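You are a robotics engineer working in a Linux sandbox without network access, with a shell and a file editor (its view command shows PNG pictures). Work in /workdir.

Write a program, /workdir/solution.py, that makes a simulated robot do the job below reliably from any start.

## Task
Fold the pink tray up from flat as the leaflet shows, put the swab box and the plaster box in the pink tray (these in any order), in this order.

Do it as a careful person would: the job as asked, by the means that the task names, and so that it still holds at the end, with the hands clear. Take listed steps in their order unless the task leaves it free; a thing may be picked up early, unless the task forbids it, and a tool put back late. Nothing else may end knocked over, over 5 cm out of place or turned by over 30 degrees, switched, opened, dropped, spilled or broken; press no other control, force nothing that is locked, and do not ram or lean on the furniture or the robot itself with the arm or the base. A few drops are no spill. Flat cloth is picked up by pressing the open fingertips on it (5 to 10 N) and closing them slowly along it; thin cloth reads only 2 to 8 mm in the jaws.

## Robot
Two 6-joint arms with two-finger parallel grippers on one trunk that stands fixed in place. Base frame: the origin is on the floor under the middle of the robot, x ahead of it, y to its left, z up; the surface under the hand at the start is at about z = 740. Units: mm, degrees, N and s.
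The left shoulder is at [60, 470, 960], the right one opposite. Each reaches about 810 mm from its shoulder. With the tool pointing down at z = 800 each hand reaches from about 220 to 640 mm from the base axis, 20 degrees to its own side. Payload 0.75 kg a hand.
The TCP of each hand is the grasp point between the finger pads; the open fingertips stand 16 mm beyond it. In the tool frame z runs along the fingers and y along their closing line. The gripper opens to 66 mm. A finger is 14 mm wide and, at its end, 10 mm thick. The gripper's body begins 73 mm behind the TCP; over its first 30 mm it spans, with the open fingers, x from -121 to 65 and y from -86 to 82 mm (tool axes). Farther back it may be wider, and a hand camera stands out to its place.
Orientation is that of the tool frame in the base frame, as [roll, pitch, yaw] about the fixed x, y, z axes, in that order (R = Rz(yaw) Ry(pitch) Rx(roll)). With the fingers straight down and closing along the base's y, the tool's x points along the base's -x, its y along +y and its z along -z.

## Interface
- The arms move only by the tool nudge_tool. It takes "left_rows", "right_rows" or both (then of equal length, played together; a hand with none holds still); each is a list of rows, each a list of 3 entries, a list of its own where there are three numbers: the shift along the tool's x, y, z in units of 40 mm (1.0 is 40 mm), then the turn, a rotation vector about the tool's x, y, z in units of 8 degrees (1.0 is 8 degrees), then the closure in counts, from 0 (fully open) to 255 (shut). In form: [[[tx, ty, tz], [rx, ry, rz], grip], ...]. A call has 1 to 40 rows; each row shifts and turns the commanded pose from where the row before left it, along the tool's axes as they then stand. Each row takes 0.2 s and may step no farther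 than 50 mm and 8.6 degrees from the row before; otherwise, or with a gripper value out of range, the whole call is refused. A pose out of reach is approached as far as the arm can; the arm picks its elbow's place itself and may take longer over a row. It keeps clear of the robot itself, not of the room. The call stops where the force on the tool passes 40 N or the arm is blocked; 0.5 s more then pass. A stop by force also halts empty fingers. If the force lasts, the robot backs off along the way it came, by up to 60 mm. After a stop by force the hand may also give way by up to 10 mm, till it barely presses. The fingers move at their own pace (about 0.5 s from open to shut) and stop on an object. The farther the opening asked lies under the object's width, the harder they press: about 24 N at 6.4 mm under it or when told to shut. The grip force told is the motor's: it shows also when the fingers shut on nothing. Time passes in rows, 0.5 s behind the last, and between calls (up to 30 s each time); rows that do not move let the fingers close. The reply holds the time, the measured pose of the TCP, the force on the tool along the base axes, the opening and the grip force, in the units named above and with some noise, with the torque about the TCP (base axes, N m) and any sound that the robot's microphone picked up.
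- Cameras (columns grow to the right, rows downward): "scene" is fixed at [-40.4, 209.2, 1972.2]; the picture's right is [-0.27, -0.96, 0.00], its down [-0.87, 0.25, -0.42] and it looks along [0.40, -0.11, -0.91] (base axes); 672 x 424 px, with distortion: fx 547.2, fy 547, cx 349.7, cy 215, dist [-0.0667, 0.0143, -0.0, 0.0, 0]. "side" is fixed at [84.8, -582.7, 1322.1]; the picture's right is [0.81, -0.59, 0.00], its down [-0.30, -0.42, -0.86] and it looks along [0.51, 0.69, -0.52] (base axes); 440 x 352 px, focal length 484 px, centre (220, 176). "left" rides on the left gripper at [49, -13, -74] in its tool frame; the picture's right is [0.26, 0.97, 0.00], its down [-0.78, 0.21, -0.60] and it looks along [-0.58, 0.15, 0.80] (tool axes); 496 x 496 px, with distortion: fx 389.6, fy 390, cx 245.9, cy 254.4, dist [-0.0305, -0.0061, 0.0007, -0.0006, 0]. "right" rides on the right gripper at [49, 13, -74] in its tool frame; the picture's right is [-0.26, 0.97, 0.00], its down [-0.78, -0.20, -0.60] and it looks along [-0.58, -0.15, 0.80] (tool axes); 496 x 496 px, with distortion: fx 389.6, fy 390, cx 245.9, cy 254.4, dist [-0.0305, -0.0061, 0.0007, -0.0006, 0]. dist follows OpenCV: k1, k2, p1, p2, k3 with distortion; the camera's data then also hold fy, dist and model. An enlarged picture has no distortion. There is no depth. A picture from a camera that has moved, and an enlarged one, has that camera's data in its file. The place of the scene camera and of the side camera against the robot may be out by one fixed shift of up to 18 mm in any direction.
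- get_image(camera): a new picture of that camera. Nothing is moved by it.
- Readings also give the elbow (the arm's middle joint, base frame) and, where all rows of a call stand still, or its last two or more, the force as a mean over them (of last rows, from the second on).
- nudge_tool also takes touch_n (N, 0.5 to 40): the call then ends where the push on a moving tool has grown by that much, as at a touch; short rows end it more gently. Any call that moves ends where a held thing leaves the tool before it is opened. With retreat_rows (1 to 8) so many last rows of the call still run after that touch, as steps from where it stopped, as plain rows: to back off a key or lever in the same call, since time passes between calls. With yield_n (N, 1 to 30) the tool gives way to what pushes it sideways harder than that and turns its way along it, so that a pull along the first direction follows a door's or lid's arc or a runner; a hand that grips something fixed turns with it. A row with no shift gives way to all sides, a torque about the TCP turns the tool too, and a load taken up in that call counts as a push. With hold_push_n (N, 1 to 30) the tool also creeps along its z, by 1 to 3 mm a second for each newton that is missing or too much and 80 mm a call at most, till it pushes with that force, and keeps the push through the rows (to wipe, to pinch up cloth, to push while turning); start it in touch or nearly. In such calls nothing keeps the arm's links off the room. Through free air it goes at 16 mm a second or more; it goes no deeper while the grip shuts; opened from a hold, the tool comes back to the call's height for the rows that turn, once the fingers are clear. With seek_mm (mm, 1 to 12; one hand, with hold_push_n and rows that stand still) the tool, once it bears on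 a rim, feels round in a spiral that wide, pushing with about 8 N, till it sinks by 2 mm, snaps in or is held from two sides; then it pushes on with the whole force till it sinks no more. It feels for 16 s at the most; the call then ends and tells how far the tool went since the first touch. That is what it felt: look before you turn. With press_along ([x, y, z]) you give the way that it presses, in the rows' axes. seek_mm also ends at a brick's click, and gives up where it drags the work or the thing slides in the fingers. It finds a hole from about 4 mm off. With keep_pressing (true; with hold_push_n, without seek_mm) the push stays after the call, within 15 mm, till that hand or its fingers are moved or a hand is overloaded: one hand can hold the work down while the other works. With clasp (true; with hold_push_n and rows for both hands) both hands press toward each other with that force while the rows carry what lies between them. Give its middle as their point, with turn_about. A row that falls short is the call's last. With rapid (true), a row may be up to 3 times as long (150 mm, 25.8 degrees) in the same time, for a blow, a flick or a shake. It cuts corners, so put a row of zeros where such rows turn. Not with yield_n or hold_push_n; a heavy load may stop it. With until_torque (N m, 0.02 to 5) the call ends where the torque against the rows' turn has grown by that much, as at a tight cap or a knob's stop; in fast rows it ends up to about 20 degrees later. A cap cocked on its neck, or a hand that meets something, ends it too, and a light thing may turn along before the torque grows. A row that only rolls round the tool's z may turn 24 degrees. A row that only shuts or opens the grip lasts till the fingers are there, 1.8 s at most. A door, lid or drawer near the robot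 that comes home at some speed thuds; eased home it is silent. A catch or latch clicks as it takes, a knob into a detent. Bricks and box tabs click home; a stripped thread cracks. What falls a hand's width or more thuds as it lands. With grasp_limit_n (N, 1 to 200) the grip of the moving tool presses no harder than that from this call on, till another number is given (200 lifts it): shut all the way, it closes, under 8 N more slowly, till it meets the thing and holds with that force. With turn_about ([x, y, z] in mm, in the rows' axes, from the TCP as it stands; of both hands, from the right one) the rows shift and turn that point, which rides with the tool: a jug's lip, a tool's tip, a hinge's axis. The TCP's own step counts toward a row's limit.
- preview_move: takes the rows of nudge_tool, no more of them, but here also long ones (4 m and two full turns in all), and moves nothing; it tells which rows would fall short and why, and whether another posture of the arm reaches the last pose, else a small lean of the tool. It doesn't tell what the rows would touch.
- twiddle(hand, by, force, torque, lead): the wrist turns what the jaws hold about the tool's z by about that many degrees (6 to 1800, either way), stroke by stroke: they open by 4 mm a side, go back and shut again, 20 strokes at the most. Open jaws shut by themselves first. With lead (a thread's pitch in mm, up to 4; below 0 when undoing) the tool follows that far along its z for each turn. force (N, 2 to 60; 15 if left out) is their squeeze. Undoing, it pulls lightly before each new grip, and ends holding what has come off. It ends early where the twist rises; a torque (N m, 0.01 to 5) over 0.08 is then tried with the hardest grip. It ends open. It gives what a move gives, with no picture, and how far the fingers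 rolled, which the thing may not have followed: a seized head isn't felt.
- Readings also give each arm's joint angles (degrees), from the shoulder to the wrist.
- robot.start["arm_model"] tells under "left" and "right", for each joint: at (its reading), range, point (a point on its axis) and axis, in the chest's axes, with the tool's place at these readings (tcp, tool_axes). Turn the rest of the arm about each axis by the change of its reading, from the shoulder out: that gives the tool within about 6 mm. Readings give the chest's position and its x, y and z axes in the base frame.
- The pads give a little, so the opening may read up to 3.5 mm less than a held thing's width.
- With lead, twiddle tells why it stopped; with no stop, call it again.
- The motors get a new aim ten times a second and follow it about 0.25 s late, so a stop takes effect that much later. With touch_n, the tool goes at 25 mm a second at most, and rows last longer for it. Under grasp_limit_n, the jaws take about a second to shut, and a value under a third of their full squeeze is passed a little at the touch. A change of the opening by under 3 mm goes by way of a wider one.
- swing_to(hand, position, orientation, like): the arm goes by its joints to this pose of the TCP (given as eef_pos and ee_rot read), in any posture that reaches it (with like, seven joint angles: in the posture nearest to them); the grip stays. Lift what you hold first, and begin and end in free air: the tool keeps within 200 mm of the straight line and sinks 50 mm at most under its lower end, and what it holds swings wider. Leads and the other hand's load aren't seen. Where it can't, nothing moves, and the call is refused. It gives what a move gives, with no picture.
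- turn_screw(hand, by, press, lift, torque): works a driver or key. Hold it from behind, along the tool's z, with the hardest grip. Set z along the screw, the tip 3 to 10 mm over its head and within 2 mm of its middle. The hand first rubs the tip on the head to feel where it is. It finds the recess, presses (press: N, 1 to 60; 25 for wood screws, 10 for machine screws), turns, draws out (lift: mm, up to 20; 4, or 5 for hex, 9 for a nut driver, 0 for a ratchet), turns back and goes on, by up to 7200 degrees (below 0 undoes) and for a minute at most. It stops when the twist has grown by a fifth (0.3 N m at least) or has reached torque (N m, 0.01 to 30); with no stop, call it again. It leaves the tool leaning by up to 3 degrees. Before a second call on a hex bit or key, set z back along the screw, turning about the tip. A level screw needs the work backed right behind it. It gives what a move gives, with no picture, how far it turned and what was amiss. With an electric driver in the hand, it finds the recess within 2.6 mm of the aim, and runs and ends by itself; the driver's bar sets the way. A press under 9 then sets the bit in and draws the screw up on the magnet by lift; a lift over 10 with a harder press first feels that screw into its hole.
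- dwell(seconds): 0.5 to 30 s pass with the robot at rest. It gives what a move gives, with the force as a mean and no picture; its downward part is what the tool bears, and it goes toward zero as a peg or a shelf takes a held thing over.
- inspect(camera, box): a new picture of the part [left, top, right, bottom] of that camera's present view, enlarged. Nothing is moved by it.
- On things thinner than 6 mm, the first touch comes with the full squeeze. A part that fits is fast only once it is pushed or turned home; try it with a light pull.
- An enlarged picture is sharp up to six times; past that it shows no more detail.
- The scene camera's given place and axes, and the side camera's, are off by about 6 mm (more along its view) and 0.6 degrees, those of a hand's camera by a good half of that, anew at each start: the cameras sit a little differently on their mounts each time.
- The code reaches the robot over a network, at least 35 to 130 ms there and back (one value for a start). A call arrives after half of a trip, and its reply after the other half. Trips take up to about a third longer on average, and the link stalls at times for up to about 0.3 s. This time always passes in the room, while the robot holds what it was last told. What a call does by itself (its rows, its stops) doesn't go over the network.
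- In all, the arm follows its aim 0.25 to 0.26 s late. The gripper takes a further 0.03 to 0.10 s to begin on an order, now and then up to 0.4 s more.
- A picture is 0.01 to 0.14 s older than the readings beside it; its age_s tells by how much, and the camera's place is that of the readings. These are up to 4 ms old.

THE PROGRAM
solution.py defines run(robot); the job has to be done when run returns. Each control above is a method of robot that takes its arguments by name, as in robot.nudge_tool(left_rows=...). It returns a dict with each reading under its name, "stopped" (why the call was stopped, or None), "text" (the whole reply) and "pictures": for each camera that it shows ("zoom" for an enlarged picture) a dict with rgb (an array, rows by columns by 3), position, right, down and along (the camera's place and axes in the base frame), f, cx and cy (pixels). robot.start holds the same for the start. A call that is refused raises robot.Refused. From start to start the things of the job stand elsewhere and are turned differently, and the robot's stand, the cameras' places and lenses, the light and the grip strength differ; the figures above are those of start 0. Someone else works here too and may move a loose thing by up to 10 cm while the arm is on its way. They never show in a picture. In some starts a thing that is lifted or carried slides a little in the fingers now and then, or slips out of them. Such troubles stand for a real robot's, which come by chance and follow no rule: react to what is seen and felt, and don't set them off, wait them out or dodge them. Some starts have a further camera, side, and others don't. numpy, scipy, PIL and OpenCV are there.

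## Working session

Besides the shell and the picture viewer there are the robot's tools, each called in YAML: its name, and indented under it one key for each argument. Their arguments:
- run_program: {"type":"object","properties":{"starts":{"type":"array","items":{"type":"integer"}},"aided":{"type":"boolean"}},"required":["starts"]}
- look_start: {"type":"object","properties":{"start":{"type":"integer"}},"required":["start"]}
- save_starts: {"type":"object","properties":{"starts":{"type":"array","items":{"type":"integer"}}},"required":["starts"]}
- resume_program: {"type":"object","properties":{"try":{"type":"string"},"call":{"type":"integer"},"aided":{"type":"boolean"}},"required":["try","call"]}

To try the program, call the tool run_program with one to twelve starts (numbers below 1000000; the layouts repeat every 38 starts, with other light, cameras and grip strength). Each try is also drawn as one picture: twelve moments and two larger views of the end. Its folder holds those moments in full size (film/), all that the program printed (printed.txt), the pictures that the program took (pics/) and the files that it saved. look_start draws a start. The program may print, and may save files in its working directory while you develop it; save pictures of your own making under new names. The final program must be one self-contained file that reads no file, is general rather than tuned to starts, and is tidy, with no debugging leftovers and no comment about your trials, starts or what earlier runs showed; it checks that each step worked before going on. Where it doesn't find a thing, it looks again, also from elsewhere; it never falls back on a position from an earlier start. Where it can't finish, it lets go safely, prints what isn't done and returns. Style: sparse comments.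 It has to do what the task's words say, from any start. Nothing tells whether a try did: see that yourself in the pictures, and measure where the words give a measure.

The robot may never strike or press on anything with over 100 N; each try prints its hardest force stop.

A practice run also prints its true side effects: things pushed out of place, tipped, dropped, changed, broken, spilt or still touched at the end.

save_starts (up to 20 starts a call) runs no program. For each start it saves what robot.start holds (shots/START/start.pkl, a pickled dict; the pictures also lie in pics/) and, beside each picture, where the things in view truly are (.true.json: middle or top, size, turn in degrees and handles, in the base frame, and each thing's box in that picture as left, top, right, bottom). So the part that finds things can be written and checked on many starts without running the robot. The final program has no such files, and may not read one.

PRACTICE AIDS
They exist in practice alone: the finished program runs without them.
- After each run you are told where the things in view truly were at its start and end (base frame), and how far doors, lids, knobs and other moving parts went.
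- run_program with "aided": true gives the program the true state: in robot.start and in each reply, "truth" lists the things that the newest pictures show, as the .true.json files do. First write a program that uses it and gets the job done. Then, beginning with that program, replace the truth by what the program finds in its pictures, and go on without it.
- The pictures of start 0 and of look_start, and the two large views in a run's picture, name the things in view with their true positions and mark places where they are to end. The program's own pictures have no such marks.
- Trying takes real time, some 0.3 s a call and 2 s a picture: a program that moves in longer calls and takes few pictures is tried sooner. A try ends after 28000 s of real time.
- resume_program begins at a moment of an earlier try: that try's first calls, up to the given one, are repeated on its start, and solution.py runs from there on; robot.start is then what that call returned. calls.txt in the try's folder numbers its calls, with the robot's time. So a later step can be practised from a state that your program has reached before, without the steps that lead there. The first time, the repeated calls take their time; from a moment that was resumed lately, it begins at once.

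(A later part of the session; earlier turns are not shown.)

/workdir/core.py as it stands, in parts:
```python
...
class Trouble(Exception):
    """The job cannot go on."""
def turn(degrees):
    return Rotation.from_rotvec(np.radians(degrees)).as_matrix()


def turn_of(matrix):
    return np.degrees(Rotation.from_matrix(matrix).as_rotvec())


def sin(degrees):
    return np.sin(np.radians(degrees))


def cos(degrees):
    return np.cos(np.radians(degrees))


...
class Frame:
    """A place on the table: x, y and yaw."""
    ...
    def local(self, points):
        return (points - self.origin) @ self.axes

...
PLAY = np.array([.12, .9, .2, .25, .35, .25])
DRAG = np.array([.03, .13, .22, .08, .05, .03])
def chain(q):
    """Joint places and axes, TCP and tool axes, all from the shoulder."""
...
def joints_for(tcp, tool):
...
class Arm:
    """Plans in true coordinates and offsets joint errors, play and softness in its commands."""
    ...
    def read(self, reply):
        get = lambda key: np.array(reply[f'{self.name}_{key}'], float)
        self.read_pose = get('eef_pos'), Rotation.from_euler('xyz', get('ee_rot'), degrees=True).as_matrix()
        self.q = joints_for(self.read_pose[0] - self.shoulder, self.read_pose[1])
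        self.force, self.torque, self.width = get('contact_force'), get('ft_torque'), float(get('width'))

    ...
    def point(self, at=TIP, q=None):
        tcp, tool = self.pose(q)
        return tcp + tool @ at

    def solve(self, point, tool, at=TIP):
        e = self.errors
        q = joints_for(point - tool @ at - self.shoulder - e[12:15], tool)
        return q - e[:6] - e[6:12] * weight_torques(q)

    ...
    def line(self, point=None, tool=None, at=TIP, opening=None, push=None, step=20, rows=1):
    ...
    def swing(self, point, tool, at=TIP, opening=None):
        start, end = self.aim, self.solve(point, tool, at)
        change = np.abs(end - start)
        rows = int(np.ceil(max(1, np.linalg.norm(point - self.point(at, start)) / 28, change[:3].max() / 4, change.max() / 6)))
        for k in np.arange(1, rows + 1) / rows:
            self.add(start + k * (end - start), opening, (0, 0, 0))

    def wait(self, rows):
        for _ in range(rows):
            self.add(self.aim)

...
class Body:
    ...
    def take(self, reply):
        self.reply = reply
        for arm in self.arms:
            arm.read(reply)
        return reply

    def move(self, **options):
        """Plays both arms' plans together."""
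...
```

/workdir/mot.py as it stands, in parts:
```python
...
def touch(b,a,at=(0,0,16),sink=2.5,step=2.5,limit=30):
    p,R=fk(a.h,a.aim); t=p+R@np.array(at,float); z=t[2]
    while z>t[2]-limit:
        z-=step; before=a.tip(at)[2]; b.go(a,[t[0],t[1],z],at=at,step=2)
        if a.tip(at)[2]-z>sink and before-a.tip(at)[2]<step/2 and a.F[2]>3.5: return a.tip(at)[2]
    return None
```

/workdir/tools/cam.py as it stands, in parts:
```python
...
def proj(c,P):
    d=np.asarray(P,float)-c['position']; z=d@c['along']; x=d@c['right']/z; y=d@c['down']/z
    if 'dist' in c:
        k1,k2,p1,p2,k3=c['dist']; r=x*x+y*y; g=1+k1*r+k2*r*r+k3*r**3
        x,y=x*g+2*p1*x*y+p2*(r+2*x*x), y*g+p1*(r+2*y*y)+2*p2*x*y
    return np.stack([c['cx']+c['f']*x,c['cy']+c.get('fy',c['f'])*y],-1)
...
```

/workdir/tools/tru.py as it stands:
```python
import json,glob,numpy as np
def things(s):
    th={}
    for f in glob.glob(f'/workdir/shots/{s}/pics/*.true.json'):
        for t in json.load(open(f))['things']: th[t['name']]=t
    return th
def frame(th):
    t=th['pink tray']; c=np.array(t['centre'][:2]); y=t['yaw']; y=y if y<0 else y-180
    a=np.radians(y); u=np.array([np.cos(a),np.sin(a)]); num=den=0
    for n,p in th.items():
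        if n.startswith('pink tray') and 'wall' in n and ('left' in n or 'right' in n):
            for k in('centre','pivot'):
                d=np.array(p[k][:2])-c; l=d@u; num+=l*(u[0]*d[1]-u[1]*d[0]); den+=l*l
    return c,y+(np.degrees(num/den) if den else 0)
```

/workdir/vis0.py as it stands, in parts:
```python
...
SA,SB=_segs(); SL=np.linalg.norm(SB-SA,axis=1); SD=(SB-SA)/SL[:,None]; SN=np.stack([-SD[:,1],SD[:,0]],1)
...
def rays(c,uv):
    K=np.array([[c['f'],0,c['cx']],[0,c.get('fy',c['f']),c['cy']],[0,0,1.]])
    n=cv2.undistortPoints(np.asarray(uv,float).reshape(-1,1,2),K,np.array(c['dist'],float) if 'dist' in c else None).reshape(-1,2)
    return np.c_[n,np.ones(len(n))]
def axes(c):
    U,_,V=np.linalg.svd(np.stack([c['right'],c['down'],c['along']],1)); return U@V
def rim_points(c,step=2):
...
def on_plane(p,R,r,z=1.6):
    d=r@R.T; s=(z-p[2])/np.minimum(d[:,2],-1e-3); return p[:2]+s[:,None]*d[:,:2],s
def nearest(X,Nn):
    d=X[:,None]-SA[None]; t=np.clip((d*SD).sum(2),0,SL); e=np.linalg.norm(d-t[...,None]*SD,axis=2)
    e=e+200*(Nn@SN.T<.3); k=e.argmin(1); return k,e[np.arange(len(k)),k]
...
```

```bash
cd /workdir; mkdir -p state; cat > dev.py <<'E'
"""practice harness: logging, checkpoints, truth"""
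import sys,os,pickle,time
import numpy as np
np.set_printoptions(precision=1,suppress=True,linewidth=170)
KEYS=('time','left_','right_','chest','left joints','right joints')
class Spy:
    def __init__(s,robot): s._r=robot; s.n=0; s.start=robot.start; s.Refused=robot.Refused; s.T={}; s.note(robot.start); s.hook=None
    def note(s,r):
        s.last=r; s.now={t['name'].replace('pink tray ','').replace('pink ',''):t for t in r.get('truth',[])}; s.T.update(s.now)
    def __getattr__(s,k):
        f=getattr(s._r,k)
        def g(**kw):
            r=f(**kw); s.n+=1
            if k!='preview_move': s.note(r)
            if k=='nudge_tool':
                ex=' / '.join(l for l in r['text'].split('\n') if not l.startswith(KEYS))
                if ex or r['stopped']: print('TEXT',s.n,ex,r['stopped'])
            return r
        return g
    def pose(s):
        t=s.now.get('tray') or s.T['tray']; c=np.array(t['centre'][:2]); y=t['yaw']; y=y if y<0 else y-180
        a=np.radians(y); u=np.array([np.cos(a),np.sin(a)]); num=den=0
        for n,p in s.now.items():
            if 'outer wall' in n and 'pivot' in p or ('wall' in n and ('left' in n or 'right' in n) and 'pivot' in p):
                d=np.array(p['pivot'][:2])-c; l=d@u; num+=l*(u[0]*d[1]-u[1]*d[0]); den+=l*l
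        return np.r_[c,y+(np.degrees(num/den) if den else 0)]
    def angles(s):
        o=f"{s.pose()} z{s.T['tray']['centre'][2]-741:.0f} t{s.T['tray']['tilt']} | " if 'tray' in s.T else ''
        return o+' '.join(''.join(w[0] for w in n.split()).upper()+f"={t['now']:.0f}" for n,t in sorted(s.now.items()) if abs(t.get('now',0))>.9 and ('wall' in n or 'ear' in n))
def begin(robot):
    sys.stdout=open('log.txt','w',buffering=1); return Spy(robot)
def save(name,spy,body,**more):
    run=os.path.basename(os.getcwd())
    pickle.dump((run,spy.n,[a.__dict__ for a in body.arms],more),open(f'/workdir/state/{run}_{name}.pkl','wb')); print('CHECKPOINT',f'{run}_{name}','call',spy.n)
def load(name,spy,body):
    run,n,arms,more=pickle.load(open(f'/workdir/state/{name}.pkl','rb'))
    for a,d in zip(body.arms,arms): a.__dict__.update(d)
    return more
E
cat > cal.py <<'E'
from core import *
import vis0
from vis0 import SA,SN
SPREAD=np.r_[[1.5]*6,1e-3,.12,.2,.5,.5,1e-3,15,15,4,3,3,3,.4,.4,.4,.004]
def snap(body,arm):
    pic=body.take(body.robot.get_image(camera=arm.name))['pictures'][arm.name]
    tcp,tool=arm.read_pose; P,N=vis0.rim_points(pic,3)
    return dict(q=arm.q,mp=(pic['position']-tcp)@tool,mR=tool.T@vis0.axes(pic),r=vis0.rays(pic,P),r2=vis0.rays(pic,P+N))
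def calibrate(arm,views,F,touches=()):
    def cam(e,v):
        p,R=arm.pose(v['q'],e); return F.local(p+R@(v['mp']+e[15:18])),F.axes.T@R@v['mR']@turn(e[18:21])
    def pts(e,key='r'): return np.concatenate([vis0.on_plane(*cam(e,v),v[key]*[1+e[21],1+e[21],1])[0] for v in views])
    def low(e):
        o=[]
        for q,z in touches:
            p,R=arm.pose(q,e); o.append(p[2]+16*R[2,2]-7*abs(R[2,0])-10*abs(R[2,1])-z)
        return np.array(o)
    e=arm.errors.copy()
    for sc in(50,40,30,20,14,10,7,5,3,2,1.5,1,1,1):
        Xp=pts(e); D=pts(e,'r2')-Xp; n=np.linalg.norm(D,axis=1); k,dist=vis0.nearest(Xp,D/n[:,None]); px=np.maximum((D*SN[k]).sum(1),.3*n)
        res=lambda e:np.r_[((pts(e)-SA[k])*SN[k]).sum(1)/px,low(e)]
        f=res(e); J=np.stack([(res(e+d)-f)*1e3 for d in np.diag(SPREAD)*1e-3],1)
        w=np.r_[1/(1+(dist/px/sc)**2)**2/(sc*sc*12),np.full(len(touches),2.)]
        e=e-SPREAD*np.linalg.solve(J.T@(J*w[:,None])+np.eye(22),J.T@(w*f)+e/SPREAD)
    arm.errors=e; ok=dist/px<2
    print(arm.name,'inl',ok.sum(),len(ok),'rms %.2f'%np.sqrt(np.mean((dist/px)[ok]**2)),'off',e[:6],'sag',e[6:12].round(2).tolist(),'bp',e[12:15],'mp',e[15:18],'touch',low(e))
E
python - <<'E'
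from core import *
import pickle
np.set_printoptions(precision=0,suppress=True,linewidth=170)
d=pickle.load(open('shots/0/start.pkl','rb')); a=Arm('right',d)
for c in((320,0),(320,70),(320,-70),(370,0),(370,70)):
  F=Frame(*c,-90); print(c)
  for nm,P,T in(('front',F(45,-125,0),F.tool(180,10,8)),('back',F(45,125,0),F.tool(180,10,-8)),('flap',F(205,0,0),F.tool(-90,-6,0)),('pinc',F(85,0,10),F.tool(-90,0,0)),('hold',F(40,40,0),F.tool(-90,25,0)),('ear',F(55,35,15),F.tool(180,10,0)),('park',F(290,-20,150),F.tool(-90,15,0))):
    print('   ',nm,a.solve(P,T))
E
```

```text
(320, 0)
    front [ 67.  35. 103.  19.  38. 143.]
    back [ 48.  50.  71.   1.  46. 137.]
    flap [ 48.  30. 112.  -6.  43.  52.]
    pinc [56. 39. 91.  0. 50. 56.]
    hold [48. 41. 94. 34. 30. 21.]
    ear [ 52.  41.  87.   9.  45. 136.]
    park [ 27.  -7. 131.  17.  51.  17.]
(320, 70)
    front [ 70.  44.  84.  15.  46. 150.]
    back [ 52.  63.  45.  -0.  59. 142.]
    flap [54. 37. 98. -5. 51. 57.]
    pinc [60. 48. 71.  0. 60. 60.]
    hold [54. 49. 77. 25. 36. 35.]
    ear [ 57.  50.  67.   7.  55. 143.]
    park [ 39.  -1. 123.  16.  49.  30.]
(320, -70)
    front [ 63.  27. 119.  23.  31. 133.]
    back [ 42.  42.  88.   3.  38. 129.]
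    flap [ 40.  25. 123.  -8.  36.  46.]
    pinc [ 50.  31. 106.   0.  43.  50.]
    hold [ 42.  35. 108.  44.  27.   4.]
    ear [ 46.  33. 102.  11.  38. 128.]
    park [ 13. -12. 136.  18.  54.   2.]
(370, 0)
    front [ 61.  38.  97.  18.  42. 138.]
    back [ 44.  58.  56.   2.  54. 133.]
    flap [ 43.  34. 103.  -6.  47.  47.]
    pinc [51. 43. 82.  0. 55. 51.]
    hold [44. 46. 84. 31. 36. 21.]
    ear [ 48.  46.  76.   9.  51. 133.]
    park [ 23.   1. 122.  17.  53.  13.]
(370, 70)
    front [ 65.  47.  78.  15.  50. 146.]
    back [ 48.  80.  11.   1.  76. 138.]
    flap [49. 41. 89. -5. 55. 52.]
    pinc [56. 54. 61.  0. 66. 56.]
    hold [49. 54. 66. 24. 43. 34.]
    ear [ 52.  57.  54.   7.  62. 140.]
    park [ 34.   6. 115.  16.  52.  25.]
```

```bash
cd /workdir; cat > job.py <<'E'
from cal import *
def corner(tool, opening=0, toward=-Z):
    """The fingertips' corner or edge that lies farthest toward a direction."""
    return np.r_[np.clip((toward @ tool)[:2] * 30, -1, 1) * [7, 10 + opening / 2], 16]
class Job:
    def __init__(s,robot):
        s.body=Body(robot); s.arms=s.body.arms; s.move=s.body.move; s.robot=robot; s.tray=None
    def other(s,arm): return s.arms[arm is s.arms[0]]
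    def say(s,tag,*arms):
        o=f'{s.robot.n} {tag}: '
        for a in arms: o+=f"{a.name[0]} tip{s.tray.local(a.point())} err{(a.point()-a.point(q=a.aim))@s.tray.axes} F{-a.force@s.tray.axes} "
        print(o+s.robot.angles())
    def look(s,half=170,cam='scene',at=(0,0,15)):
        c=s.pic0[cam]; d=s.tray(*at)-c['position']; z=d@c['along']
        x=c['cx']+c['f']*(d@c['right'])/z; y=c['cy']+c['f']*(d@c['down'])/z; h=half*c['f']/z; H,W=c['rgb'].shape[:2]
        s.body.take(s.robot.inspect(camera=cam,box=[int(max(0,x-h*W/H)),int(max(0,y-h)),int(min(W,x+h*W/H)),int(min(H,y+h))]))
    def track(s): s.tray=Frame(*s.robot.pose())
    def rise(s,arm,height,step=15):
        p=arm.point(q=arm.aim)
        if arm.push.any(): arm.line(p+Z,push=0*Z,rows=3)
        if p[2]<TABLE+height: arm.line(np.r_[p[:2],TABLE+height],step=step)
    def park(s,*arms):
        for a in arms or s.arms:
            s.rise(a,110); a.swing(np.array([300,-a.side*310,900.]),Frame(0,0,-90).tool(-90,a.side*12),opening=a.opening)
        s.move()
    def press(s,force,*arms):
        for _ in range(6):
            for a in arms:
                at=corner(a.pose(a.aim)[1]); p=a.point(at,a.aim); p[2]=a.point(at)[2]-.5; a.line(p,at=at,push=-force*Z,rows=4,step=3)
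            s.move(); s.say('press',*arms)
            if all(a.force[2]>.6*force and abs(a.point()[2]-a.point(q=a.aim)[2])<2 for a in arms): return
        raise Trouble('the hand does not feel the table')
    def drag(s,goal,span=95):
        T=s.tray; level=Frame(0,0,-90)
        for a in s.arms:
            tool=level.tool(-90,a.side*20,-8); a.swing(T(a.side*span,0,70),tool,corner(tool),0); a.line(T(a.side*span,0,8),at=corner(tool),step=10)
        s.move(); s.press(10,*s.arms); touch={a:(a.q,TABLE+1.6) for a in s.arms}
        at={a:corner(a.pose(a.aim)[1]) for a in s.arms}; spot={a:T.local(a.point(at[a],a.aim)) for a in s.arms}
        d=goal.pose-T.pose; n=int(max(np.hypot(*d[:2])/7,abs(d[2])/2.5))+1
        for k in range(1,n+1):
            for a in s.arms: a.line(Frame(*(T.pose+d*k/n))(*spot[a]),at=at[a])
        s.move(); s.tray=goal; s.say('dragged',*s.arms); s.touch={a.name:[touch[a],(a.q,TABLE+1.6)] for a in s.arms}
        s.park()
    def calibrate(s):
        T=s.tray
        for a in s.arms:
            k=a.side; V=[]; a.opening=66
            for head,lu,lv,u,v,z in((0,-5,0,70,-30,150),(-45,10,-10,70,-20,120),(-90,25,0,90,-20,130),(-90,-5,-10,110,-50,110),(-135,15,15,60,-50,130),(-180,25,0,60,-40,110),(-175,5,-10,70,20,120)):
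                a.swing(T(k*u,v,z),T.tool(-90+k*(head+90),k*lu,lv)); a.wait(1); s.move(); V.append(snap(s.body,a))
            s.park(a); calibrate(a,V,T,s.touch[a.name])
    def hold(s,arm,u,v,force=18):
        T=s.tray; tool=T.tool(-90,arm.side*25); s.rise(arm,70)
        arm.swing(T(u,v,75),tool,corner(tool),0); arm.line(T(u,v,12),at=corner(tool),step=12); arm.line(T(u,v,1.6),at=corner(tool),step=4); arm.line(push=-force*Z,rows=5)
    def long_wall(s,k,arm,over=150):
        T=s.tray; holder=s.other(arm); u=arm.side*45; inward=-k*T.axes[:,1]
        tool=T.tool(90+90*arm.side,arm.side*10,-k*8); at=corner(tool,0,inward-Z)
        s.hold(holder,-u,-k*40); arm.swing(T(u,k*120,70),tool,at,0); arm.line(T(u,k*120,12),at=at,step=12); s.move(); s.say('held',holder,arm); s.track(); T=s.tray
        arm.line(T(u,k*116,0),at=at,step=3); arm.line(push=-4*Z,rows=2); s.move(); s.say('down',arm)
        arm.line(T(u,k*108.2,0),at=at,step=2); arm.line(push=-3*Z+10*inward,rows=3); s.move(); s.say('preload',arm,holder)
        for a in(5,10,20,30,45,60):
            f=(10-a/10)*(cos(a)*inward-sin(a)*Z)+sin(a)*3*inward+cos(a)*3*Z
            arm.line(T(u,k*(61+47.2*cos(a)),47.2*sin(a)),at=at,push=f,step=3); s.move(); s.say(f'lift {a}',arm)
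        for a in(75,90,105,120,135,over):
            r=max(36,47-(a-60)/4); n=sin(a)*inward+cos(a)*Z
            arm.line(T(u,k*(61+r*cos(a)),.8+r*sin(a))-.8*n,at=at,push=4*n,step=4); s.move(); s.say(f'fold {a}',arm)
        s.look(100,'side')
        arm.line(T(u,k*45,70),at=at,push=0*Z,step=5); s.move(); s.say('free',arm)
E
cat > solution.py <<'E'
import sys; sys.path.insert(0,'/workdir')
import dev
from job import *
def run(robot):
    robot=dev.begin(robot); J=Job(robot); J.pic0=robot.start['pictures']; J.track(); L,R=J.arms
    try:
        J.park(); J.look(); J.track(); J.drag(Frame(340,0,-90)); J.look(); J.track(); J.say('after drag')
        J.calibrate(); J.look(); dev.save('cal',robot,J.body,pic0=J.pic0)
        J.long_wall(-1,R); J.park(); J.look(); J.track(); J.say('parked')
        J.long_wall(1,R); J.park(); J.look(); J.track(); J.say('parked'); dev.save('walls',robot,J.body,pic0=J.pic0)
    except Trouble as e: print('TROUBLE',e)
E
cat > tools/last.sh <<'E'
#!/bin/bash
d=$(ls -d /workdir/runs/* | tail -${1:-1} | head -1); echo $d; cat $d/log.txt
E
chmod +x tools/last.sh
```

```text
(no output)
```

run_program:
  starts: [0]
  aided: true

```text
start 0: the program crashed; ended at 4 s after 2 calls; force stops 0; side effects: none; picture: runs/017_start0/film.png
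truly, at the start (base frame, mm): pink tray middle [391.0, 92.0, 741.0], turned -112.0 degrees; swab box middle [544.0, 10.0, 758.0], turned 144.0 degrees; pink tray inside top [394.0, 90.0, 742.0], turned -112.0 degrees; plaster box middle [542.0, -135.0, 758.0], turned -24.0 degrees; sale burst middle [479.0, 375.0, 812.0], turned -90.0 degrees; pink tray left inner wall middle [454.0, 245.0, 741.0], turned to 0.0 degrees (shut 90.0, open 0.0); pink tray left wall top middle [444.0, 221.0, 741.0], turned to 0.0 degrees (shut 90.0, open 0.0); pink tray left outer wall middle [434.0, 197.0, 741.0], turned to 0.0 degrees (shut 90.0, open 0.0); pink tray left front ear middle [358.0, 230.0, 741.0], turned to 0.0 degrees (shut 90.0, open 0.0); pink tray left back ear middle [511.0, 166.0, 741.0], turned to 0.0 degrees (shut 90.0, open 0.0); figure two tile middle [286.0, 403.0, 776.0], turned -90.0 degrees; pink tray front wall middle [312.0, 124.0, 741.0], turned to 0.0 degrees (shut 90.0, open 0.0); pink tray right inner wall middle [327.0, -62.0, 741.0], turned to 0.0 degrees (shut 90.0, open 0.0); pink tray back wall middle [469.0, 59.0, 741.0], turned to -0.0 degrees (shut 90.0, open 0.0); pink tray right wall top middle [337.0, -38.0, 741.0], turned to 0.0 degrees (shut 90.0, open 0.0); pink tray right outer wall middle [347.0, -14.0, 741.0], turned to 0.0 degrees (shut 90.0, open 0.0)
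truly, at the end (base frame, mm): pink tray middle [391.0, 92.0, 741.0], turned -112.0 degrees; swab box middle [544.0, 10.0, 758.0], turned 144.0 degrees; pink tray inside top [394.0, 90.0, 742.0], turned -112.0 degrees; plaster box middle [542.0, -135.0, 758.0], turned -24.0 degrees; figure two tile middle [286.0, 403.0, 776.0], turned -90.0 degrees; black travel pack middle [427.0, -370.0, 776.0], turned 94.0 degrees; yellow lane ticket middle [287.0, -452.0, 766.0], turned -90.0 degrees; pink tray left front ear middle [358.0, 230.0, 741.0], turned to 0.0 degrees (shut 90.0, open 0.0); sale burst middle [479.0, 375.0, 812.0], turned -90.0 degrees; figure seven tile middle [286.0, 470.0, 776.0], turned -90.0 degrees; pink tray left inner wall middle [454.0, 245.0, 741.0], turned to 0.0 degrees (shut 90.0, open 0.0); pink tray left wall top middle [444.0, 221.0, 741.0], turned to 0.0 degrees (shut 90.0, open 0.0); pink tray left outer wall middle [434.0, 197.0, 741.0], turned to 0.0 degrees (shut 90.0, open 0.0); yellow travel pack middle [422.0, -485.0, 776.0], turned -85.0 degrees; pink tray front wall middle [312.0, 124.0, 741.0], turned to 0.0 degrees (shut 90.0, open 0.0); black lane ticket middle [287.0, -527.0, 766.0], turned -90.0 degrees
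truly, parts that move: pink tray left inner wall turns from 90 (shut) to 0 (open) degrees: 0 at the start, 0 to 0 on the way, 0 at the end; pink tray left wall top turns from 90 (shut) to 0 (open) degrees: 0 at the start, 0 to 0 on the way, 0 at the end; pink tray left outer wall turns from 90 (shut) to 0 (open) degrees: 0 at the start, 0 to 0 on the way, 0 at the end; pink tray left front ear turns from 90 (shut) to 0 (open) degrees: 0 at the start, 0 to 0 on the way, 0 at the end; pink tray left back ear turns from 90 (shut) to 0 (open) degrees: 0 at the start, 0 to 0 on the way, 0 at the end; pink tray front wall turns from 90 (shut) to 0 (open) degrees: 0 at the start, 0 to 0 on the way, 0 at the end; pink tray right inner wall turns from 90 (shut) to 0 (open) degrees: 0 at the start, 0 to 0 on the way, 0 at the end; pink tray back wall turns from 90 (shut) to 0 (open) degrees: -0 at the start, -0 to -0 on the way, -0 at the end
Traceback (most recent call last):
  File "solution.py", line 7, in run
    J.park(); J.look(); J.track(); J.drag(Frame(340,0,-90)); J.look(); J.track(); J.say('after drag')
              ~~~~~~^^
  File "/workdir/job.py", line 16, in look
    s.body.take(s.robot.inspect(camera=cam,box=[int(max(0,x-h*W/H)),int(max(0,y-h)),int(min(W,x+h*W/H)),int(min(H,y+h))]))
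    ~~~~~~~~~~~^^^^^^^^^^^^^^^^^^^^^^^^^^^^^^^^^^^^^^^^^^^^^^^^^^^^^^^^^^^^^^^^^^^^^^^^^^^^^^^^^^^^^^^^^^^^^^^^^^^^^^^^^^^
  File "/workdir/core.py", line 207, in take
    arm.read(reply)
    ~~~~~~~~^^^^^^^
  File "/workdir/core.py", line 122, in read
    self.read_pose = get('eef_pos'), Rotation.from_euler('xyz', get('ee_rot'), degrees=True).as_matrix()
                     ~~~^^^^^^^^^^^
  File "/workdir/core.py", line 121, in <lambda>
    get = lambda key: np.array(reply[f'{self.name}_{key}'], float)
                               ~~~~~^^^^^^^^^^^^^^^^^^^^^^
KeyError: 'left_eef_pos'
```

```bash
cd /workdir; tools/last.sh
```

```text
/workdir/runs/017_start0
```

```bash
cd /workdir; cat > tools/dry.py <<'E'
"""kinematic dry run of solution.py: catches code errors, reach, hand-hand clearance"""
import sys,os,pickle,runpy; sys.path[:0]=['/workdir','/workdir/tools']
from core import *
import tru
def cloud(side):
    B=[((-35,35),(-86,86),(-103,-73)),((-121,0),(-25,25),(-130,-73)),((30,65),(-30,30),(-100,-70)),((-30,30),(-40,40),(-200,-100)),((-22,22),(-22,22),(-70,-25)),((-7,7),(-10,10),(-25,16))]
    P=[]
    for b in B:
        g=np.stack(np.meshgrid(*[np.linspace(*r,max(2,int((r[1]-r[0])/12)+1)) for r in b]),-1).reshape(-1,3); P.append(g)
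    return np.concatenate(P)
CL=cloud(0)
class Mock:
    Refused=RuntimeError
    def __init__(s,n):
        s.start=pickle.load(open(f'/workdir/shots/{n}/start.pkl','rb')); s.truth=list(tru.things(n).values()); s.start['truth']=s.truth; s.n=0
        s.P={h:Arm(h,s.start).read_pose for h in('left','right')}; s.r=dict(s.start); s.prev={h:Arm(h,s.start).q for h in s.P}; s.sl={h:np.zeros(6) for h in s.P}; s.eff=dict(s.prev); s.worst=999; s.log=open('/tmp/dry_clear.txt','w')
    def nudge_tool(s,**k):
        from scipy.spatial import cKDTree
        s.n+=1; r=dict(s.r); r['text']=''; n=max(len(k.get(h+'_rows',[])) for h in s.P); assert 1<=n<=40; worst=999; plate=999
        for i in range(n):
            for h in s.P:
                if h+'_rows' in k:
                    t,w,g=k[h+'_rows'][i]; p,R=s.P[h]; assert np.linalg.norm(t)<=1.25 and np.linalg.norm(w)<=1.075; s.P[h]=(p+R@np.array(t)*40,R@turn(np.array(w)*8)); r[h+'_width']=66*(1-g/255)
                    sh=np.array([60,470 if h=='left' else -470,960.]); c=joints_for(s.P[h][0]-sh,s.P[h][1]); s.eff[h]=np.clip(s.eff[h],c-PLAY-DRAG,c+PLAY+DRAG)
            C={}
            for h in s.P:
                sh=np.array([60,470 if h=='left' else -470,960.]); p,R=chain(s.eff[h])[2:]; p=p+sh; low=p[2]+16*R[2,2]-7*abs(R[2,0])-10*abs(R[2,1]); f=max(0,741-low)
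                p=p+f*Z; r[h+'_eef_pos']=p; r[h+'_ee_rot']=Rotation.from_matrix(R).as_euler('xyz',degrees=True); r[h+'_contact_force']=f*1.6*Z; r[h+'_ft_torque']=0*Z; C[h]=p+CL@R.T
                plate=min(plate,np.maximum(C[h][:,0]-160,C[h][:,2]-833).min())
            worst=min(worst,cKDTree(C['left']).query(C['right'],distance_upper_bound=80)[0].min())
        if worst<25 or plate<15: print(f'call {s.n}: hands {worst:.0f} plate {plate:.0f}',file=sys.stderr)
        s.r=r; return r
    def get_image(s,camera): s.n+=1; return dict(text='',stopped=None,truth=s.truth,pictures={camera:s.start['pictures'][camera]})
    def inspect(s,camera,box): s.n+=1; return dict(text='',stopped=None,truth=s.truth,pictures={'zoom':s.start['pictures'][camera]})
    def dwell(s,seconds): s.n+=1; return s.r
    def preview_move(s,**k): s.n+=1; return dict(text='')
if __name__=='__main__':
    os.makedirs('/tmp/dry',exist_ok=True); os.chdir('/tmp/dry'); import dev; dev.DRY=True
    runpy.run_path('/workdir/solution.py')['run'](Mock(int(sys.argv[1]) if sys.argv[1:] else 0))
    print('dry run ended;',*[l for l in open('/tmp/dry/log.txt') if 'TROUBLE' in l],file=sys.stderr)
E
python - <<'E'
s=open('/workdir/job.py').read()
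s=s.replace("s.body.take(s.robot.inspect(camera=cam,box=[int(max(0,x-h*W/H)),int(max(0,y-h)),int(min(W,x+h*W/H)),int(min(H,y+h))]))","return s.robot.inspect(camera=cam,box=[int(max(0,x-h*W/H)),int(max(0,y-h)),int(min(W,x+h*W/H)),int(min(H,y+h))])['pictures']['zoom']")
s=s.replace("    def track(s): s.tray=Frame(*s.robot.pose())","    def track(s):\n        if s.tray is None or not dev.DRY: s.tray=Frame(*s.robot.pose())").replace("from cal import *","from cal import *\nimport dev")
open('/workdir/job.py','w').write(s)
s=open('/workdir/cal.py').read()
s=s.replace("body.take(body.robot.get_image(camera=arm.name))","body.robot.get_image(camera=arm.name)").replace("    def cam(e,v):","    import dev\n    if dev.DRY: return\n    def cam(e,v):")
open('/workdir/cal.py','w').write(s)
s=open('/workdir/dev.py').read()
s=s.replace("KEYS=","DRY=False\nKEYS=").replace("    run=os.path.basename(os.getcwd())\n","    run=os.path.basename(os.getcwd())\n")
open('/workdir/dev.py','w').write(s)
E
python tools/dry.py 0
```

```text
call 40: hands 37 plate 10
call 41: hands 34 plate 1
call 42: hands 28 plate 2
call 43: hands 25 plate 6
call 44: hands 25 plate 10
call 45: hands 23 plate 14
call 46: hands 23 plate 21
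call 47: hands 20 plate 26
call 48: hands 20 plate 35
call 49: hands 20 plate 43
call 50: hands 20 plate 43
call 51: hands 16 plate 42
call 52: hands 7 plate 50
call 53: hands 1 plate 58
call 54: hands 3 plate 65
call 56: hands 3 plate 57
call 66: hands 23 plate 70
call 67: hands 20 plate 70
call 68: hands 20 plate 70
call 69: hands 20 plate 70
call 70: hands 20 plate 70
call 71: hands 16 plate 70
call 72: hands 8 plate 70
call 73: hands 4 plate 70
call 75: hands 6 plate 70
dry run ended;
```

```bash
cd /workdir; sed -i 's/u=arm.side\*45; inward/u=arm.side*55; inward/; s/arm.side\*10,-k\*8)/arm.side*12,-k*10)/; s/s.hold(holder,-u,-k\*40)/s.hold(holder,-arm.side*50,-k*40)/' job.py; python tools/dry.py 0
```

```text
call 40: hands 47 plate 10
call 41: hands 48 plate 2
call 42: hands 45 plate 3
call 43: hands 42 plate 8
call 44: hands 41 plate 11
call 51: hands 18 plate 45
call 52: hands 11 plate 54
call 53: hands 9 plate 62
call 54: hands 12 plate 68
call 56: hands 11 plate 60
call 71: hands 17 plate 70
call 72: hands 12 plate 70
call 73: hands 12 plate 70
call 75: hands 10 plate 70
dry run ended;
```

run_program:
  starts: [0]
  aided: true

```text
start 0: the program ran to its end; ended at 71 s after 40 calls; force stops 0; side effects: st tray is still touched; picture: runs/018_start0/film.png
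truly, at the start (base frame, mm): pink tray middle [391.0, 92.0, 741.0], turned -112.0 degrees; swab box middle [544.0, 10.0, 758.0], turned 144.0 degrees; pink tray inside top [394.0, 90.0, 742.0], turned -112.0 degrees; plaster box middle [542.0, -135.0, 758.0], turned -24.0 degrees; sale burst middle [479.0, 375.0, 812.0], turned -90.0 degrees; pink tray left inner wall middle [454.0, 245.0, 741.0], turned to 0.0 degrees (shut 90.0, open 0.0); pink tray left wall top middle [444.0, 221.0, 741.0], turned to 0.0 degrees (shut 90.0, open 0.0); pink tray left outer wall middle [434.0, 197.0, 741.0], turned to 0.0 degrees (shut 90.0, open 0.0); pink tray left front ear middle [358.0, 230.0, 741.0], turned to 0.0 degrees (shut 90.0, open 0.0); pink tray left back ear middle [511.0, 166.0, 741.0], turned to 0.0 degrees (shut 90.0, open 0.0); figure two tile middle [286.0, 403.0, 776.0], turned -90.0 degrees; pink tray front wall middle [312.0, 124.0, 741.0], turned to 0.0 degrees (shut 90.0, open 0.0); pink tray right inner wall middle [327.0, -62.0, 741.0], turned to 0.0 degrees (shut 90.0, open 0.0); pink tray back wall middle [469.0, 59.0, 741.0], turned to -0.0 degrees (shut 90.0, open 0.0); pink tray right wall top middle [337.0, -38.0, 741.0], turned to 0.0 degrees (shut 90.0, open 0.0); pink tray right outer wall middle [347.0, -14.0, 741.0], turned to 0.0 degrees (shut 90.0, open 0.0)
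truly, at the end (base frame, mm): pink tray middle [349.0, 6.0, 741.0], turned -97.0 degrees; swab box middle [544.0, 10.0, 758.0], turned 144.0 degrees; pink tray inside top [353.0, 6.0, 742.0], turned -97.0 degrees; plaster box middle [542.0, -135.0, 758.0], turned -24.0 degrees; pink tray back wall middle [433.0, -4.0, 741.0], turned to 0.1 degrees (shut 90.0, open 0.0); pink tray left outer wall middle [363.0, 120.0, 741.0], turned to 0.1 degrees (shut 90.0, open 0.0); pink tray left back ear middle [446.0, 110.0, 741.0], turned to 0.1 degrees (shut 90.0, open 0.0); pink tray left wall top middle [366.0, 146.0, 741.0], turned to 0.1 degrees (shut 90.0, open 0.0); pink tray front wall middle [265.0, 17.0, 741.0], turned to 0.1 degrees (shut 90.0, open 0.0); pink tray right front ear middle [252.0, -97.0, 741.0], turned to 0.0 degrees (shut 90.0, open 0.0); pink tray left inner wall middle [370.0, 171.0, 741.0], turned to 0.0 degrees (shut 90.0, open 0.0); pink tray left front ear middle [281.0, 131.0, 741.0], turned to 0.1 degrees (shut 90.0, open 0.0); pink tray right outer wall middle [334.0, -107.0, 741.0], turned to 0.0 degrees (shut 90.0, open 0.0); pink tray right wall top middle [331.0, -133.0, 741.0], turned to 0.6 degrees (shut 90.0, open 0.0); pink tray right back ear middle [417.0, -118.0, 741.0], turned to 0.0 degrees (shut 90.0, open 0.0); pink tray right inner wall middle [328.0, -158.0, 741.0], turned to 0.1 degrees (shut 90.0, open 0.0)
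truly, parts that move: pink tray left inner wall turns from 90 (shut) to 0 (open) degrees: 0 at the start, 0 to 0 on the way, 0 at the end; pink tray left wall top turns from 90 (shut) to 0 (open) degrees: 0 at the start, 0 to 0.1 on the way, 0.1 at the end; pink tray left outer wall turns from 90 (shut) to 0 (open) degrees: 0 at the start, 0 to 0.1 on the way, 0.1 at the end; pink tray left front ear turns from 90 (shut) to 0 (open) degrees: 0 at the start, 0 to 0.1 on the way, 0.1 at the end; pink tray left back ear turns from 90 (shut) to 0 (open) degrees: 0 at the start, 0 to 0.1 on the way, 0.1 at the end; pink tray front wall turns from 90 (shut) to 0 (open) degrees: 0 at the start, 0 to 0.1 on the way, 0.1 at the end; pink tray right inner wall turns from 90 (shut) to 0 (open) degrees: 0 at the start, 0 to 0.1 on the way, 0.1 at the end; pink tray back wall turns from 90 (shut) to 0 (open) degrees: -0 at the start, -0 to 0.1 on the way, 0.1 at the end
```

```bash
cd /workdir; tools/last.sh
```

```text
/workdir/runs/018_start0
4 press: l tip[-88.4   5.8   3.3] err[ 0.6 -3.9 -5.8] F[-0.9 -3.8 -3.7] r tip[85.6  2.   6.7] err[ 1.6 -0.7 -1.2] F[ -1.6   0.3 -11.5] [ 391.    93.  -112.2] z0 t0 | 
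5 press: l tip[-88.4   5.7   1.8] err[ 0.6 -4.  -1.1] F[  0.3   5.8 -13.6] r tip[85.5  2.3  6.5] err[ 1.6 -0.4  0.3] F[ -0.6  -0.5 -14.1] [ 391.    93.  -112.2] z0 t0 | 
6 dragged: l tip[-93.2  14.8   2.8] err[-7.4  8.1 -0.1] F[  6.7  -0.3 -10.2] r tip[85.1  5.9  7.2] err[-0.7 -0.8  1. ] F[ 3.6 -2.2 -5.6] [349.    9.  -97.8] z0 t0 | 
8 after drag: [348.    8.  -97.1] z0 t0 | 
left inl 1313 1749 rms 0.43 off [ 0.3 -0.4  0.1 -1.6 -1.5 -2.3] sag [0.0, -0.0, 0.06, 0.19, 0.11, 0.0] bp [-4.1  0.8 -0.7] mp [-3.5 -2.6  4.8] touch [-0.8  0.4]
right inl 1316 1780 rms 0.50 off [ 1.1  0.3  0.1 -2.2  2.1 -0.7] sag [0.0, -0.05, 0.06, 0.12, 0.15, 0.0] bp [10.6 -1.2  2. ] mp [-6.8  1.9  3.3] touch [-0.4  0.1]
CHECKPOINT 018_start0_cal call 39
TEXT 40 right hand out of reach, approached as far as the arm can: row 23 (row 23: the arm would meet the robot's body; short by 11.0 mm and 3.0 degrees) None
TROUBLE a move was cut short (out of reach)
```

```bash
cd /workdir; cat > solution.py <<'E'
import sys,re,copy; sys.path.insert(0,'/workdir')
import dev
from job import *
def run(robot):
    robot=dev.begin(robot); J=Job(robot); m=dev.load('018_start0_cal',robot,J.body); J.pic0=m['pic0']; J.track(); L,R=J.arms
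    F=Frame(0,0,-90)
    def rows(a,poses):
        p,Q=chain(a.command)[2:]; p=p+a.shoulder; o=[]
        for t,T in poses:
            t=np.array(t,float)-T@TIP; o.append([((t-p)@Q/40).tolist(),(turn_of(Q.T@T)/8).tolist(),255]); p,Q=t,T
        return o
    def first(**k):
        t=robot.preview_move(**k)['text']; m=re.search(r'row (\d+)',t); return (int(m.group(1)) if m else None),t[:150].replace('\n',' ')
    for nm,T in(('rail v, cam in, fwd10',F.tool(180,12,10)),('rail v fwd20',F.tool(180,12,20)),('rail v, cam out',F.tool(0,20,10)),('rail u, cam front',F.tool(-90,12,10)),('rail u, cam front0',F.tool(-90,12,0))):
        for z in(740,765):
            xs=np.arange(330,150,-5); n,t=first(right_rows=rows(R,[([330,-55,900],T),([330,-55,z],T)]+[([x,-55,z],T) for x in xs]))
            print(nm,z,xs[n-3] if n else None,t)
    for nm,TL,TR,dx in(('vert cams',F.tool(0),F.tool(185),0),('vert rails',F.tool(-90),F.tool(-90),0),('lean rails',F.tool(-90,-25),F.tool(-90,25),0),('lumps',F.tool(180),F.tool(0),0),('hold/push',F.tool(-90,-25),F.tool(180,12,10),-75),('hold/push0',F.tool(-90,-25),F.tool(180,12,0),0)):
        ys=np.arange(170,0,-5)
        n,t=first(left_rows=rows(L,[([350,170,900],TL)]+[([350,y,760],TL) for y in ys]),right_rows=rows(R,[([350+dx,-170,900],TR)]+[([350+dx,-y,760],TR) for y in ys]))
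        print(nm,2*ys[n-2] if n else None,t)
E
```

```text
(no output)
```

resume_program:
  try: "018_start0"
  call: 39
  aided: true

```text
start 0: the program ran to its end; ended at 67 s after 16 calls; force stops 0; side effects: none; picture: runs/019_start0/film.png
truly, at the start (base frame, mm): pink tray middle [391.0, 92.0, 741.0], turned -112.0 degrees; swab box middle [544.0, 10.0, 758.0], turned 144.0 degrees; pink tray inside top [394.0, 90.0, 742.0], turned -112.0 degrees; plaster box middle [542.0, -135.0, 758.0], turned -24.0 degrees; sale burst middle [479.0, 375.0, 812.0], turned -90.0 degrees; pink tray left inner wall middle [454.0, 245.0, 741.0], turned to 0.0 degrees (shut 90.0, open 0.0); pink tray left wall top middle [444.0, 221.0, 741.0], turned to 0.0 degrees (shut 90.0, open 0.0); pink tray left outer wall middle [434.0, 197.0, 741.0], turned to 0.0 degrees (shut 90.0, open 0.0); pink tray left front ear middle [358.0, 230.0, 741.0], turned to 0.0 degrees (shut 90.0, open 0.0); pink tray left back ear middle [511.0, 166.0, 741.0], turned to 0.0 degrees (shut 90.0, open 0.0); figure two tile middle [286.0, 403.0, 776.0], turned -90.0 degrees; pink tray front wall middle [312.0, 124.0, 741.0], turned to 0.0 degrees (shut 90.0, open 0.0); pink tray right inner wall middle [327.0, -62.0, 741.0], turned to 0.0 degrees (shut 90.0, open 0.0); pink tray back wall middle [469.0, 59.0, 741.0], turned to -0.0 degrees (shut 90.0, open 0.0); pink tray right wall top middle [337.0, -38.0, 741.0], turned to 0.0 degrees (shut 90.0, open 0.0); pink tray right outer wall middle [347.0, -14.0, 741.0], turned to 0.0 degrees (shut 90.0, open 0.0)
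truly, at the end (base frame, mm): pink tray middle [351.0, 11.0, 741.0], turned -99.0 degrees; swab box middle [544.0, 10.0, 758.0], turned 144.0 degrees; pink tray inside top [355.0, 10.0, 742.0], turned -99.0 degrees; plaster box middle [542.0, -135.0, 758.0], turned -24.0 degrees; figure two tile middle [286.0, 403.0, 776.0], turned -90.0 degrees; black travel pack middle [427.0, -370.0, 776.0], turned 94.0 degrees; yellow lane ticket middle [287.0, -452.0, 766.0], turned -90.0 degrees; sale burst middle [479.0, 375.0, 812.0], turned -90.0 degrees; figure seven tile middle [286.0, 470.0, 776.0], turned -90.0 degrees; pink tray left inner wall middle [377.0, 175.0, 741.0], turned to 0.0 degrees (shut 90.0, open 0.0); pink tray right inner wall middle [326.0, -153.0, 741.0], turned to 0.1 degrees (shut 90.0, open 0.0); yellow travel pack middle [422.0, -485.0, 776.0], turned -85.0 degrees; pink tray left front ear middle [287.0, 137.0, 741.0], turned to 0.1 degrees (shut 90.0, open 0.0); pink tray left wall top middle [373.0, 149.0, 741.0], turned to 0.1 degrees (shut 90.0, open 0.0); black lane ticket middle [287.0, -527.0, 766.0], turned -90.0 degrees; pink tray right wall top middle [330.0, -128.0, 741.0], turned to 0.6 degrees (shut 90.0, open 0.0)
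truly, parts that move: pink tray left inner wall turns from 90 (shut) to 0 (open) degrees: 0 at the start, 0 to 0 on the way, 0 at the end; pink tray left wall top turns from 90 (shut) to 0 (open) degrees: 0 at the start, 0 to 0.1 on the way, 0.1 at the end; pink tray left outer wall turns from 90 (shut) to 0 (open) degrees: 0 at the start, 0 to 0.1 on the way, 0.1 at the end; pink tray left front ear turns from 90 (shut) to 0 (open) degrees: 0 at the start, 0 to 0.1 on the way, 0.1 at the end; pink tray left back ear turns from 90 (shut) to 0 (open) degrees: 0 at the start, 0 to 0.1 on the way, 0.1 at the end; pink tray front wall turns from 90 (shut) to 0 (open) degrees: 0 at the start, 0 to 0.1 on the way, 0.1 at the end; pink tray right inner wall turns from 90 (shut) to 0 (open) degrees: 0 at the start, 0 to 0.1 on the way, 0.1 at the end; pink tray back wall turns from 90 (shut) to 0 (open) degrees: -0 at the start, -0 to 0.1 on the way, 0.1 at the end
```

```bash
cd /workdir; tools/last.sh; tail -4 runs/018_start0/calls.txt | cut -c1-200
```

```text
/workdir/runs/019_start0
rail v, cam in, fwd10 740 220 right hand would fall short: row 25, 26, 27, 28, 29, 30, 31, 32, 33, 34, 35, 36, 37, 38 (row 25: the arm would meet the robot's body; short by 5.0 mm 
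rail v, cam in, fwd10 765 220 right hand would fall short: row 25, 26, 27, 28, 29, 30, 31, 32, 33, 34, 35, 36, 37, 38 (row 25: the arm would meet the robot's body; short by 5.0 mm 
rail v fwd20 740 210 right hand would fall short: row 27, 28, 29, 30, 31, 32, 33, 34, 35, 36, 37, 38 (row 27: the arm would meet the robot's body; short by 8.0 mm and 0.0 
rail v fwd20 765 210 right hand would fall short: row 27, 28, 29, 30, 31, 32, 33, 34, 35, 36, 37, 38 (row 27: the arm would meet the robot's body; short by 7.0 mm and 0.0 
rail v, cam out 740 230 right hand would fall short: row 23, 24, 25, 26, 27, 28, 29, 30, 31, 32, 33, 34, 35, 36, 37, 38 (row 23: the arm would meet the robot's body; short by
rail v, cam out 765 220 right hand would fall short: row 25, 26, 27, 28, 29, 30, 31, 32, 33, 34, 35, 36, 37, 38 (row 25: the arm would meet the robot's body; short by 6.0 mm 
rail u, cam front 740 185 right hand would fall short: row 32, 33, 34, 35, 36, 37, 38 (row 32: the arm would meet the robot's body; short by 7.0 mm and 0.0 degrees; no clear po
rail u, cam front 765 185 right hand would fall short: row 32, 33, 34, 35, 36, 37, 38 (row 32: the arm would meet the robot's body; short by 7.0 mm and 0.0 degrees; no clear po
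rail u, cam front0 740 225 right hand would fall short: row 24, 25, 26, 27, 28, 29, 30, 31, 32, 33, 34, 35, 36, 37, 38 (row 24: the arm would meet the robot's body; short by 7.0
rail u, cam front0 765 195 right hand would fall short: row 30, 31, 32, 33, 34, 35, 36, 37, 38 (row 30: the arm would meet the robot's body; short by 7.0 mm and 0.0 degrees; no 
vert cams None every row is in reach
vert rails None every row is in reach
lean rails None every row is in reach
lumps None every row is in reach
hold/push None every row is in reach
hold/push0 20 left hand would fall short: row 34 (row 34: the arm would meet the other arm; short by 3.0 mm and 0.0 degrees; another posture of the arm reaches the 
37 59.6 s get_image
38 64.9 s nudge_tool
39 66.2 s inspect
40 71.4 s nudge_tool
```

```bash
cd /workdir; cat > /tmp/a.py <<'E'
import sys,pickle,glob; sys.path[:0]=['/workdir','/workdir/tools']
from core import *; import cam as C
from PIL import Image
run,n,arms,more=pickle.load(open('state/018_start0_cal.pkl','rb')); d=pickle.load(open('shots/0/start.pkl','rb')); out=[]
for A in arms:
    h=A['name']; e=A['errors']; a=Arm(h,d); p0=d['pictures'][h]; tcp,T=a.read_pose
    f=sorted(glob.glob(f'runs/018_start0/pics/*{h}.png'))[3]; c=C.load(f); im=c['rgb'].copy(); im=cv2.resize((255*(im/255.)**.6).astype(np.uint8),None,fx=1.5,fy=1.5)
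    mp=(p0['position']-tcp)@T; mR=T.T@np.stack([p0['right'],p0['down'],p0['along']],1)
    for ee,col in((0*e,(0,0,255)),(e,(0,255,0))):
        R=mR@turn(ee[18:21]); c.update(position=mp+ee[15:18],right=R[:,0],down=R[:,1],along=R[:,2])
        for s in(1,-1):
            P=C.proj(c,[[7,33*s,16],[-7,33*s,16],[-7,43*s,16],[7,43*s,16]])*1.5; cv2.polylines(im,[P.round().astype(np.int32)],True,col,1)
    out.append(im[100:480])
Image.fromarray(np.vstack(out)).save('view/a.png')
E
python /tmp/a.py
```

```text
(no output)
```

View /workdir/view/a.png

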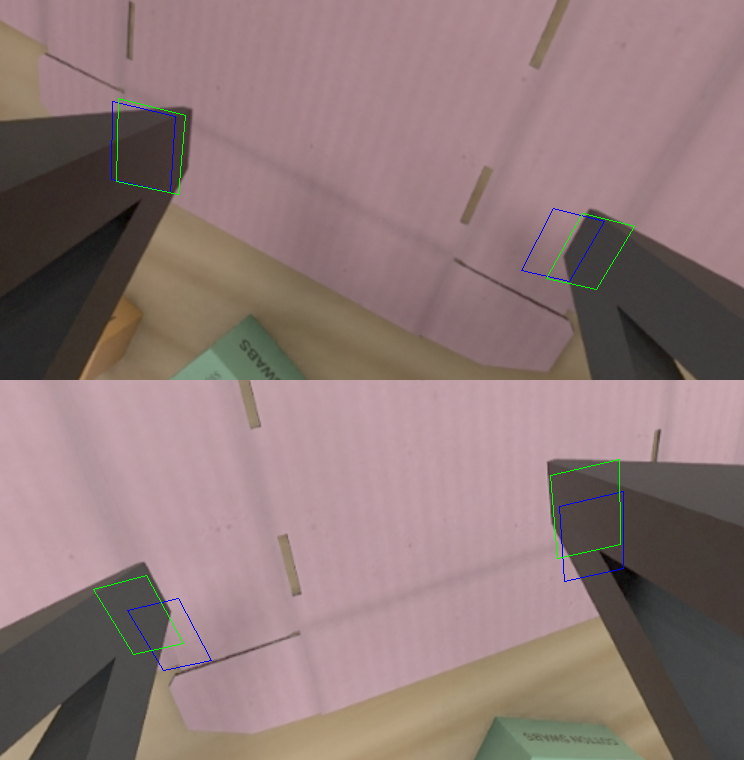

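```bash
cd /workdir
python - <<'E'
s=open('/workdir/job.py').read()
s=s.replace("def drag(s,goal,span=95):","def drag(s,goal,span=95,v=0):").replace("T(a.side*span,0,70)","T(a.side*span,v,80)").replace("T(a.side*span,0,8)","T(a.side*span,v,8)")
s=s.replace("""            for a in s.arms: a.line(Frame(*(T.pose+d*k/n))(*spot[a]),at=at[a])
        s.move(); s.tray=goal;""","""            for a in s.arms:
                p=Frame(*(T.pose+d*k/n))(*spot[a]); way=p-a.point(at[a],a.aim); a.line(p,at=at[a],push=-10*Z+min(k,3)*2*way/(np.linalg.norm(way)+.5))
        s.move(); s.tray=goal;""")
s=s.replace("""        p=arm.point(q=arm.aim)
        if arm.push.any(): arm.line(p+Z,push=0*Z,rows=3)""","""        p=arm.point(q=arm.aim)
        if arm.push.any(): p=arm.point(); arm.line(p,push=arm.push*Z,rows=2); arm.line(p+Z,push=0*Z,rows=3)""")
open('/workdir/job.py','w').write(s)
E
cat > solution.py <<'E'
import sys; sys.path.insert(0,'/workdir')
import dev
from job import *
def run(robot):
    robot=dev.begin(robot); J=Job(robot); J.pic0=robot.start['pictures']; J.track(); L,R=J.arms
    try:
        J.park(); J.look(); J.track(); J.drag(Frame(315,0,-90)); J.look(); J.track(); J.say('after drag')
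        J.calibrate(); J.look(); dev.save('cal',robot,J.body,pic0=J.pic0)
        J.long_wall(1,R); J.park(); J.look(); J.track(); J.say('parked')
        J.drag(Frame(365,0,-90),75,-20); J.look(); J.track(); J.say('after drag')
        J.long_wall(-1,R); J.park(); J.look(); J.track(); J.say('parked'); dev.save('walls',robot,J.body,pic0=J.pic0)
    except Trouble as e: print('TROUBLE',e)
E
python tools/dry.py 0
```

```text
call 52: hands 17 plate 45
call 53: hands 12 plate 45
call 54: hands 13 plate 45
call 56: hands 11 plate 45
call 65: hands 46 plate 13
call 66: hands 47 plate 9
call 67: hands 44 plate 11
call 76: hands 18 plate 70
call 77: hands 11 plate 79
call 78: hands 9 plate 87
call 79: hands 11 plate 93
call 81: hands 10 plate 80
dry run ended;
```

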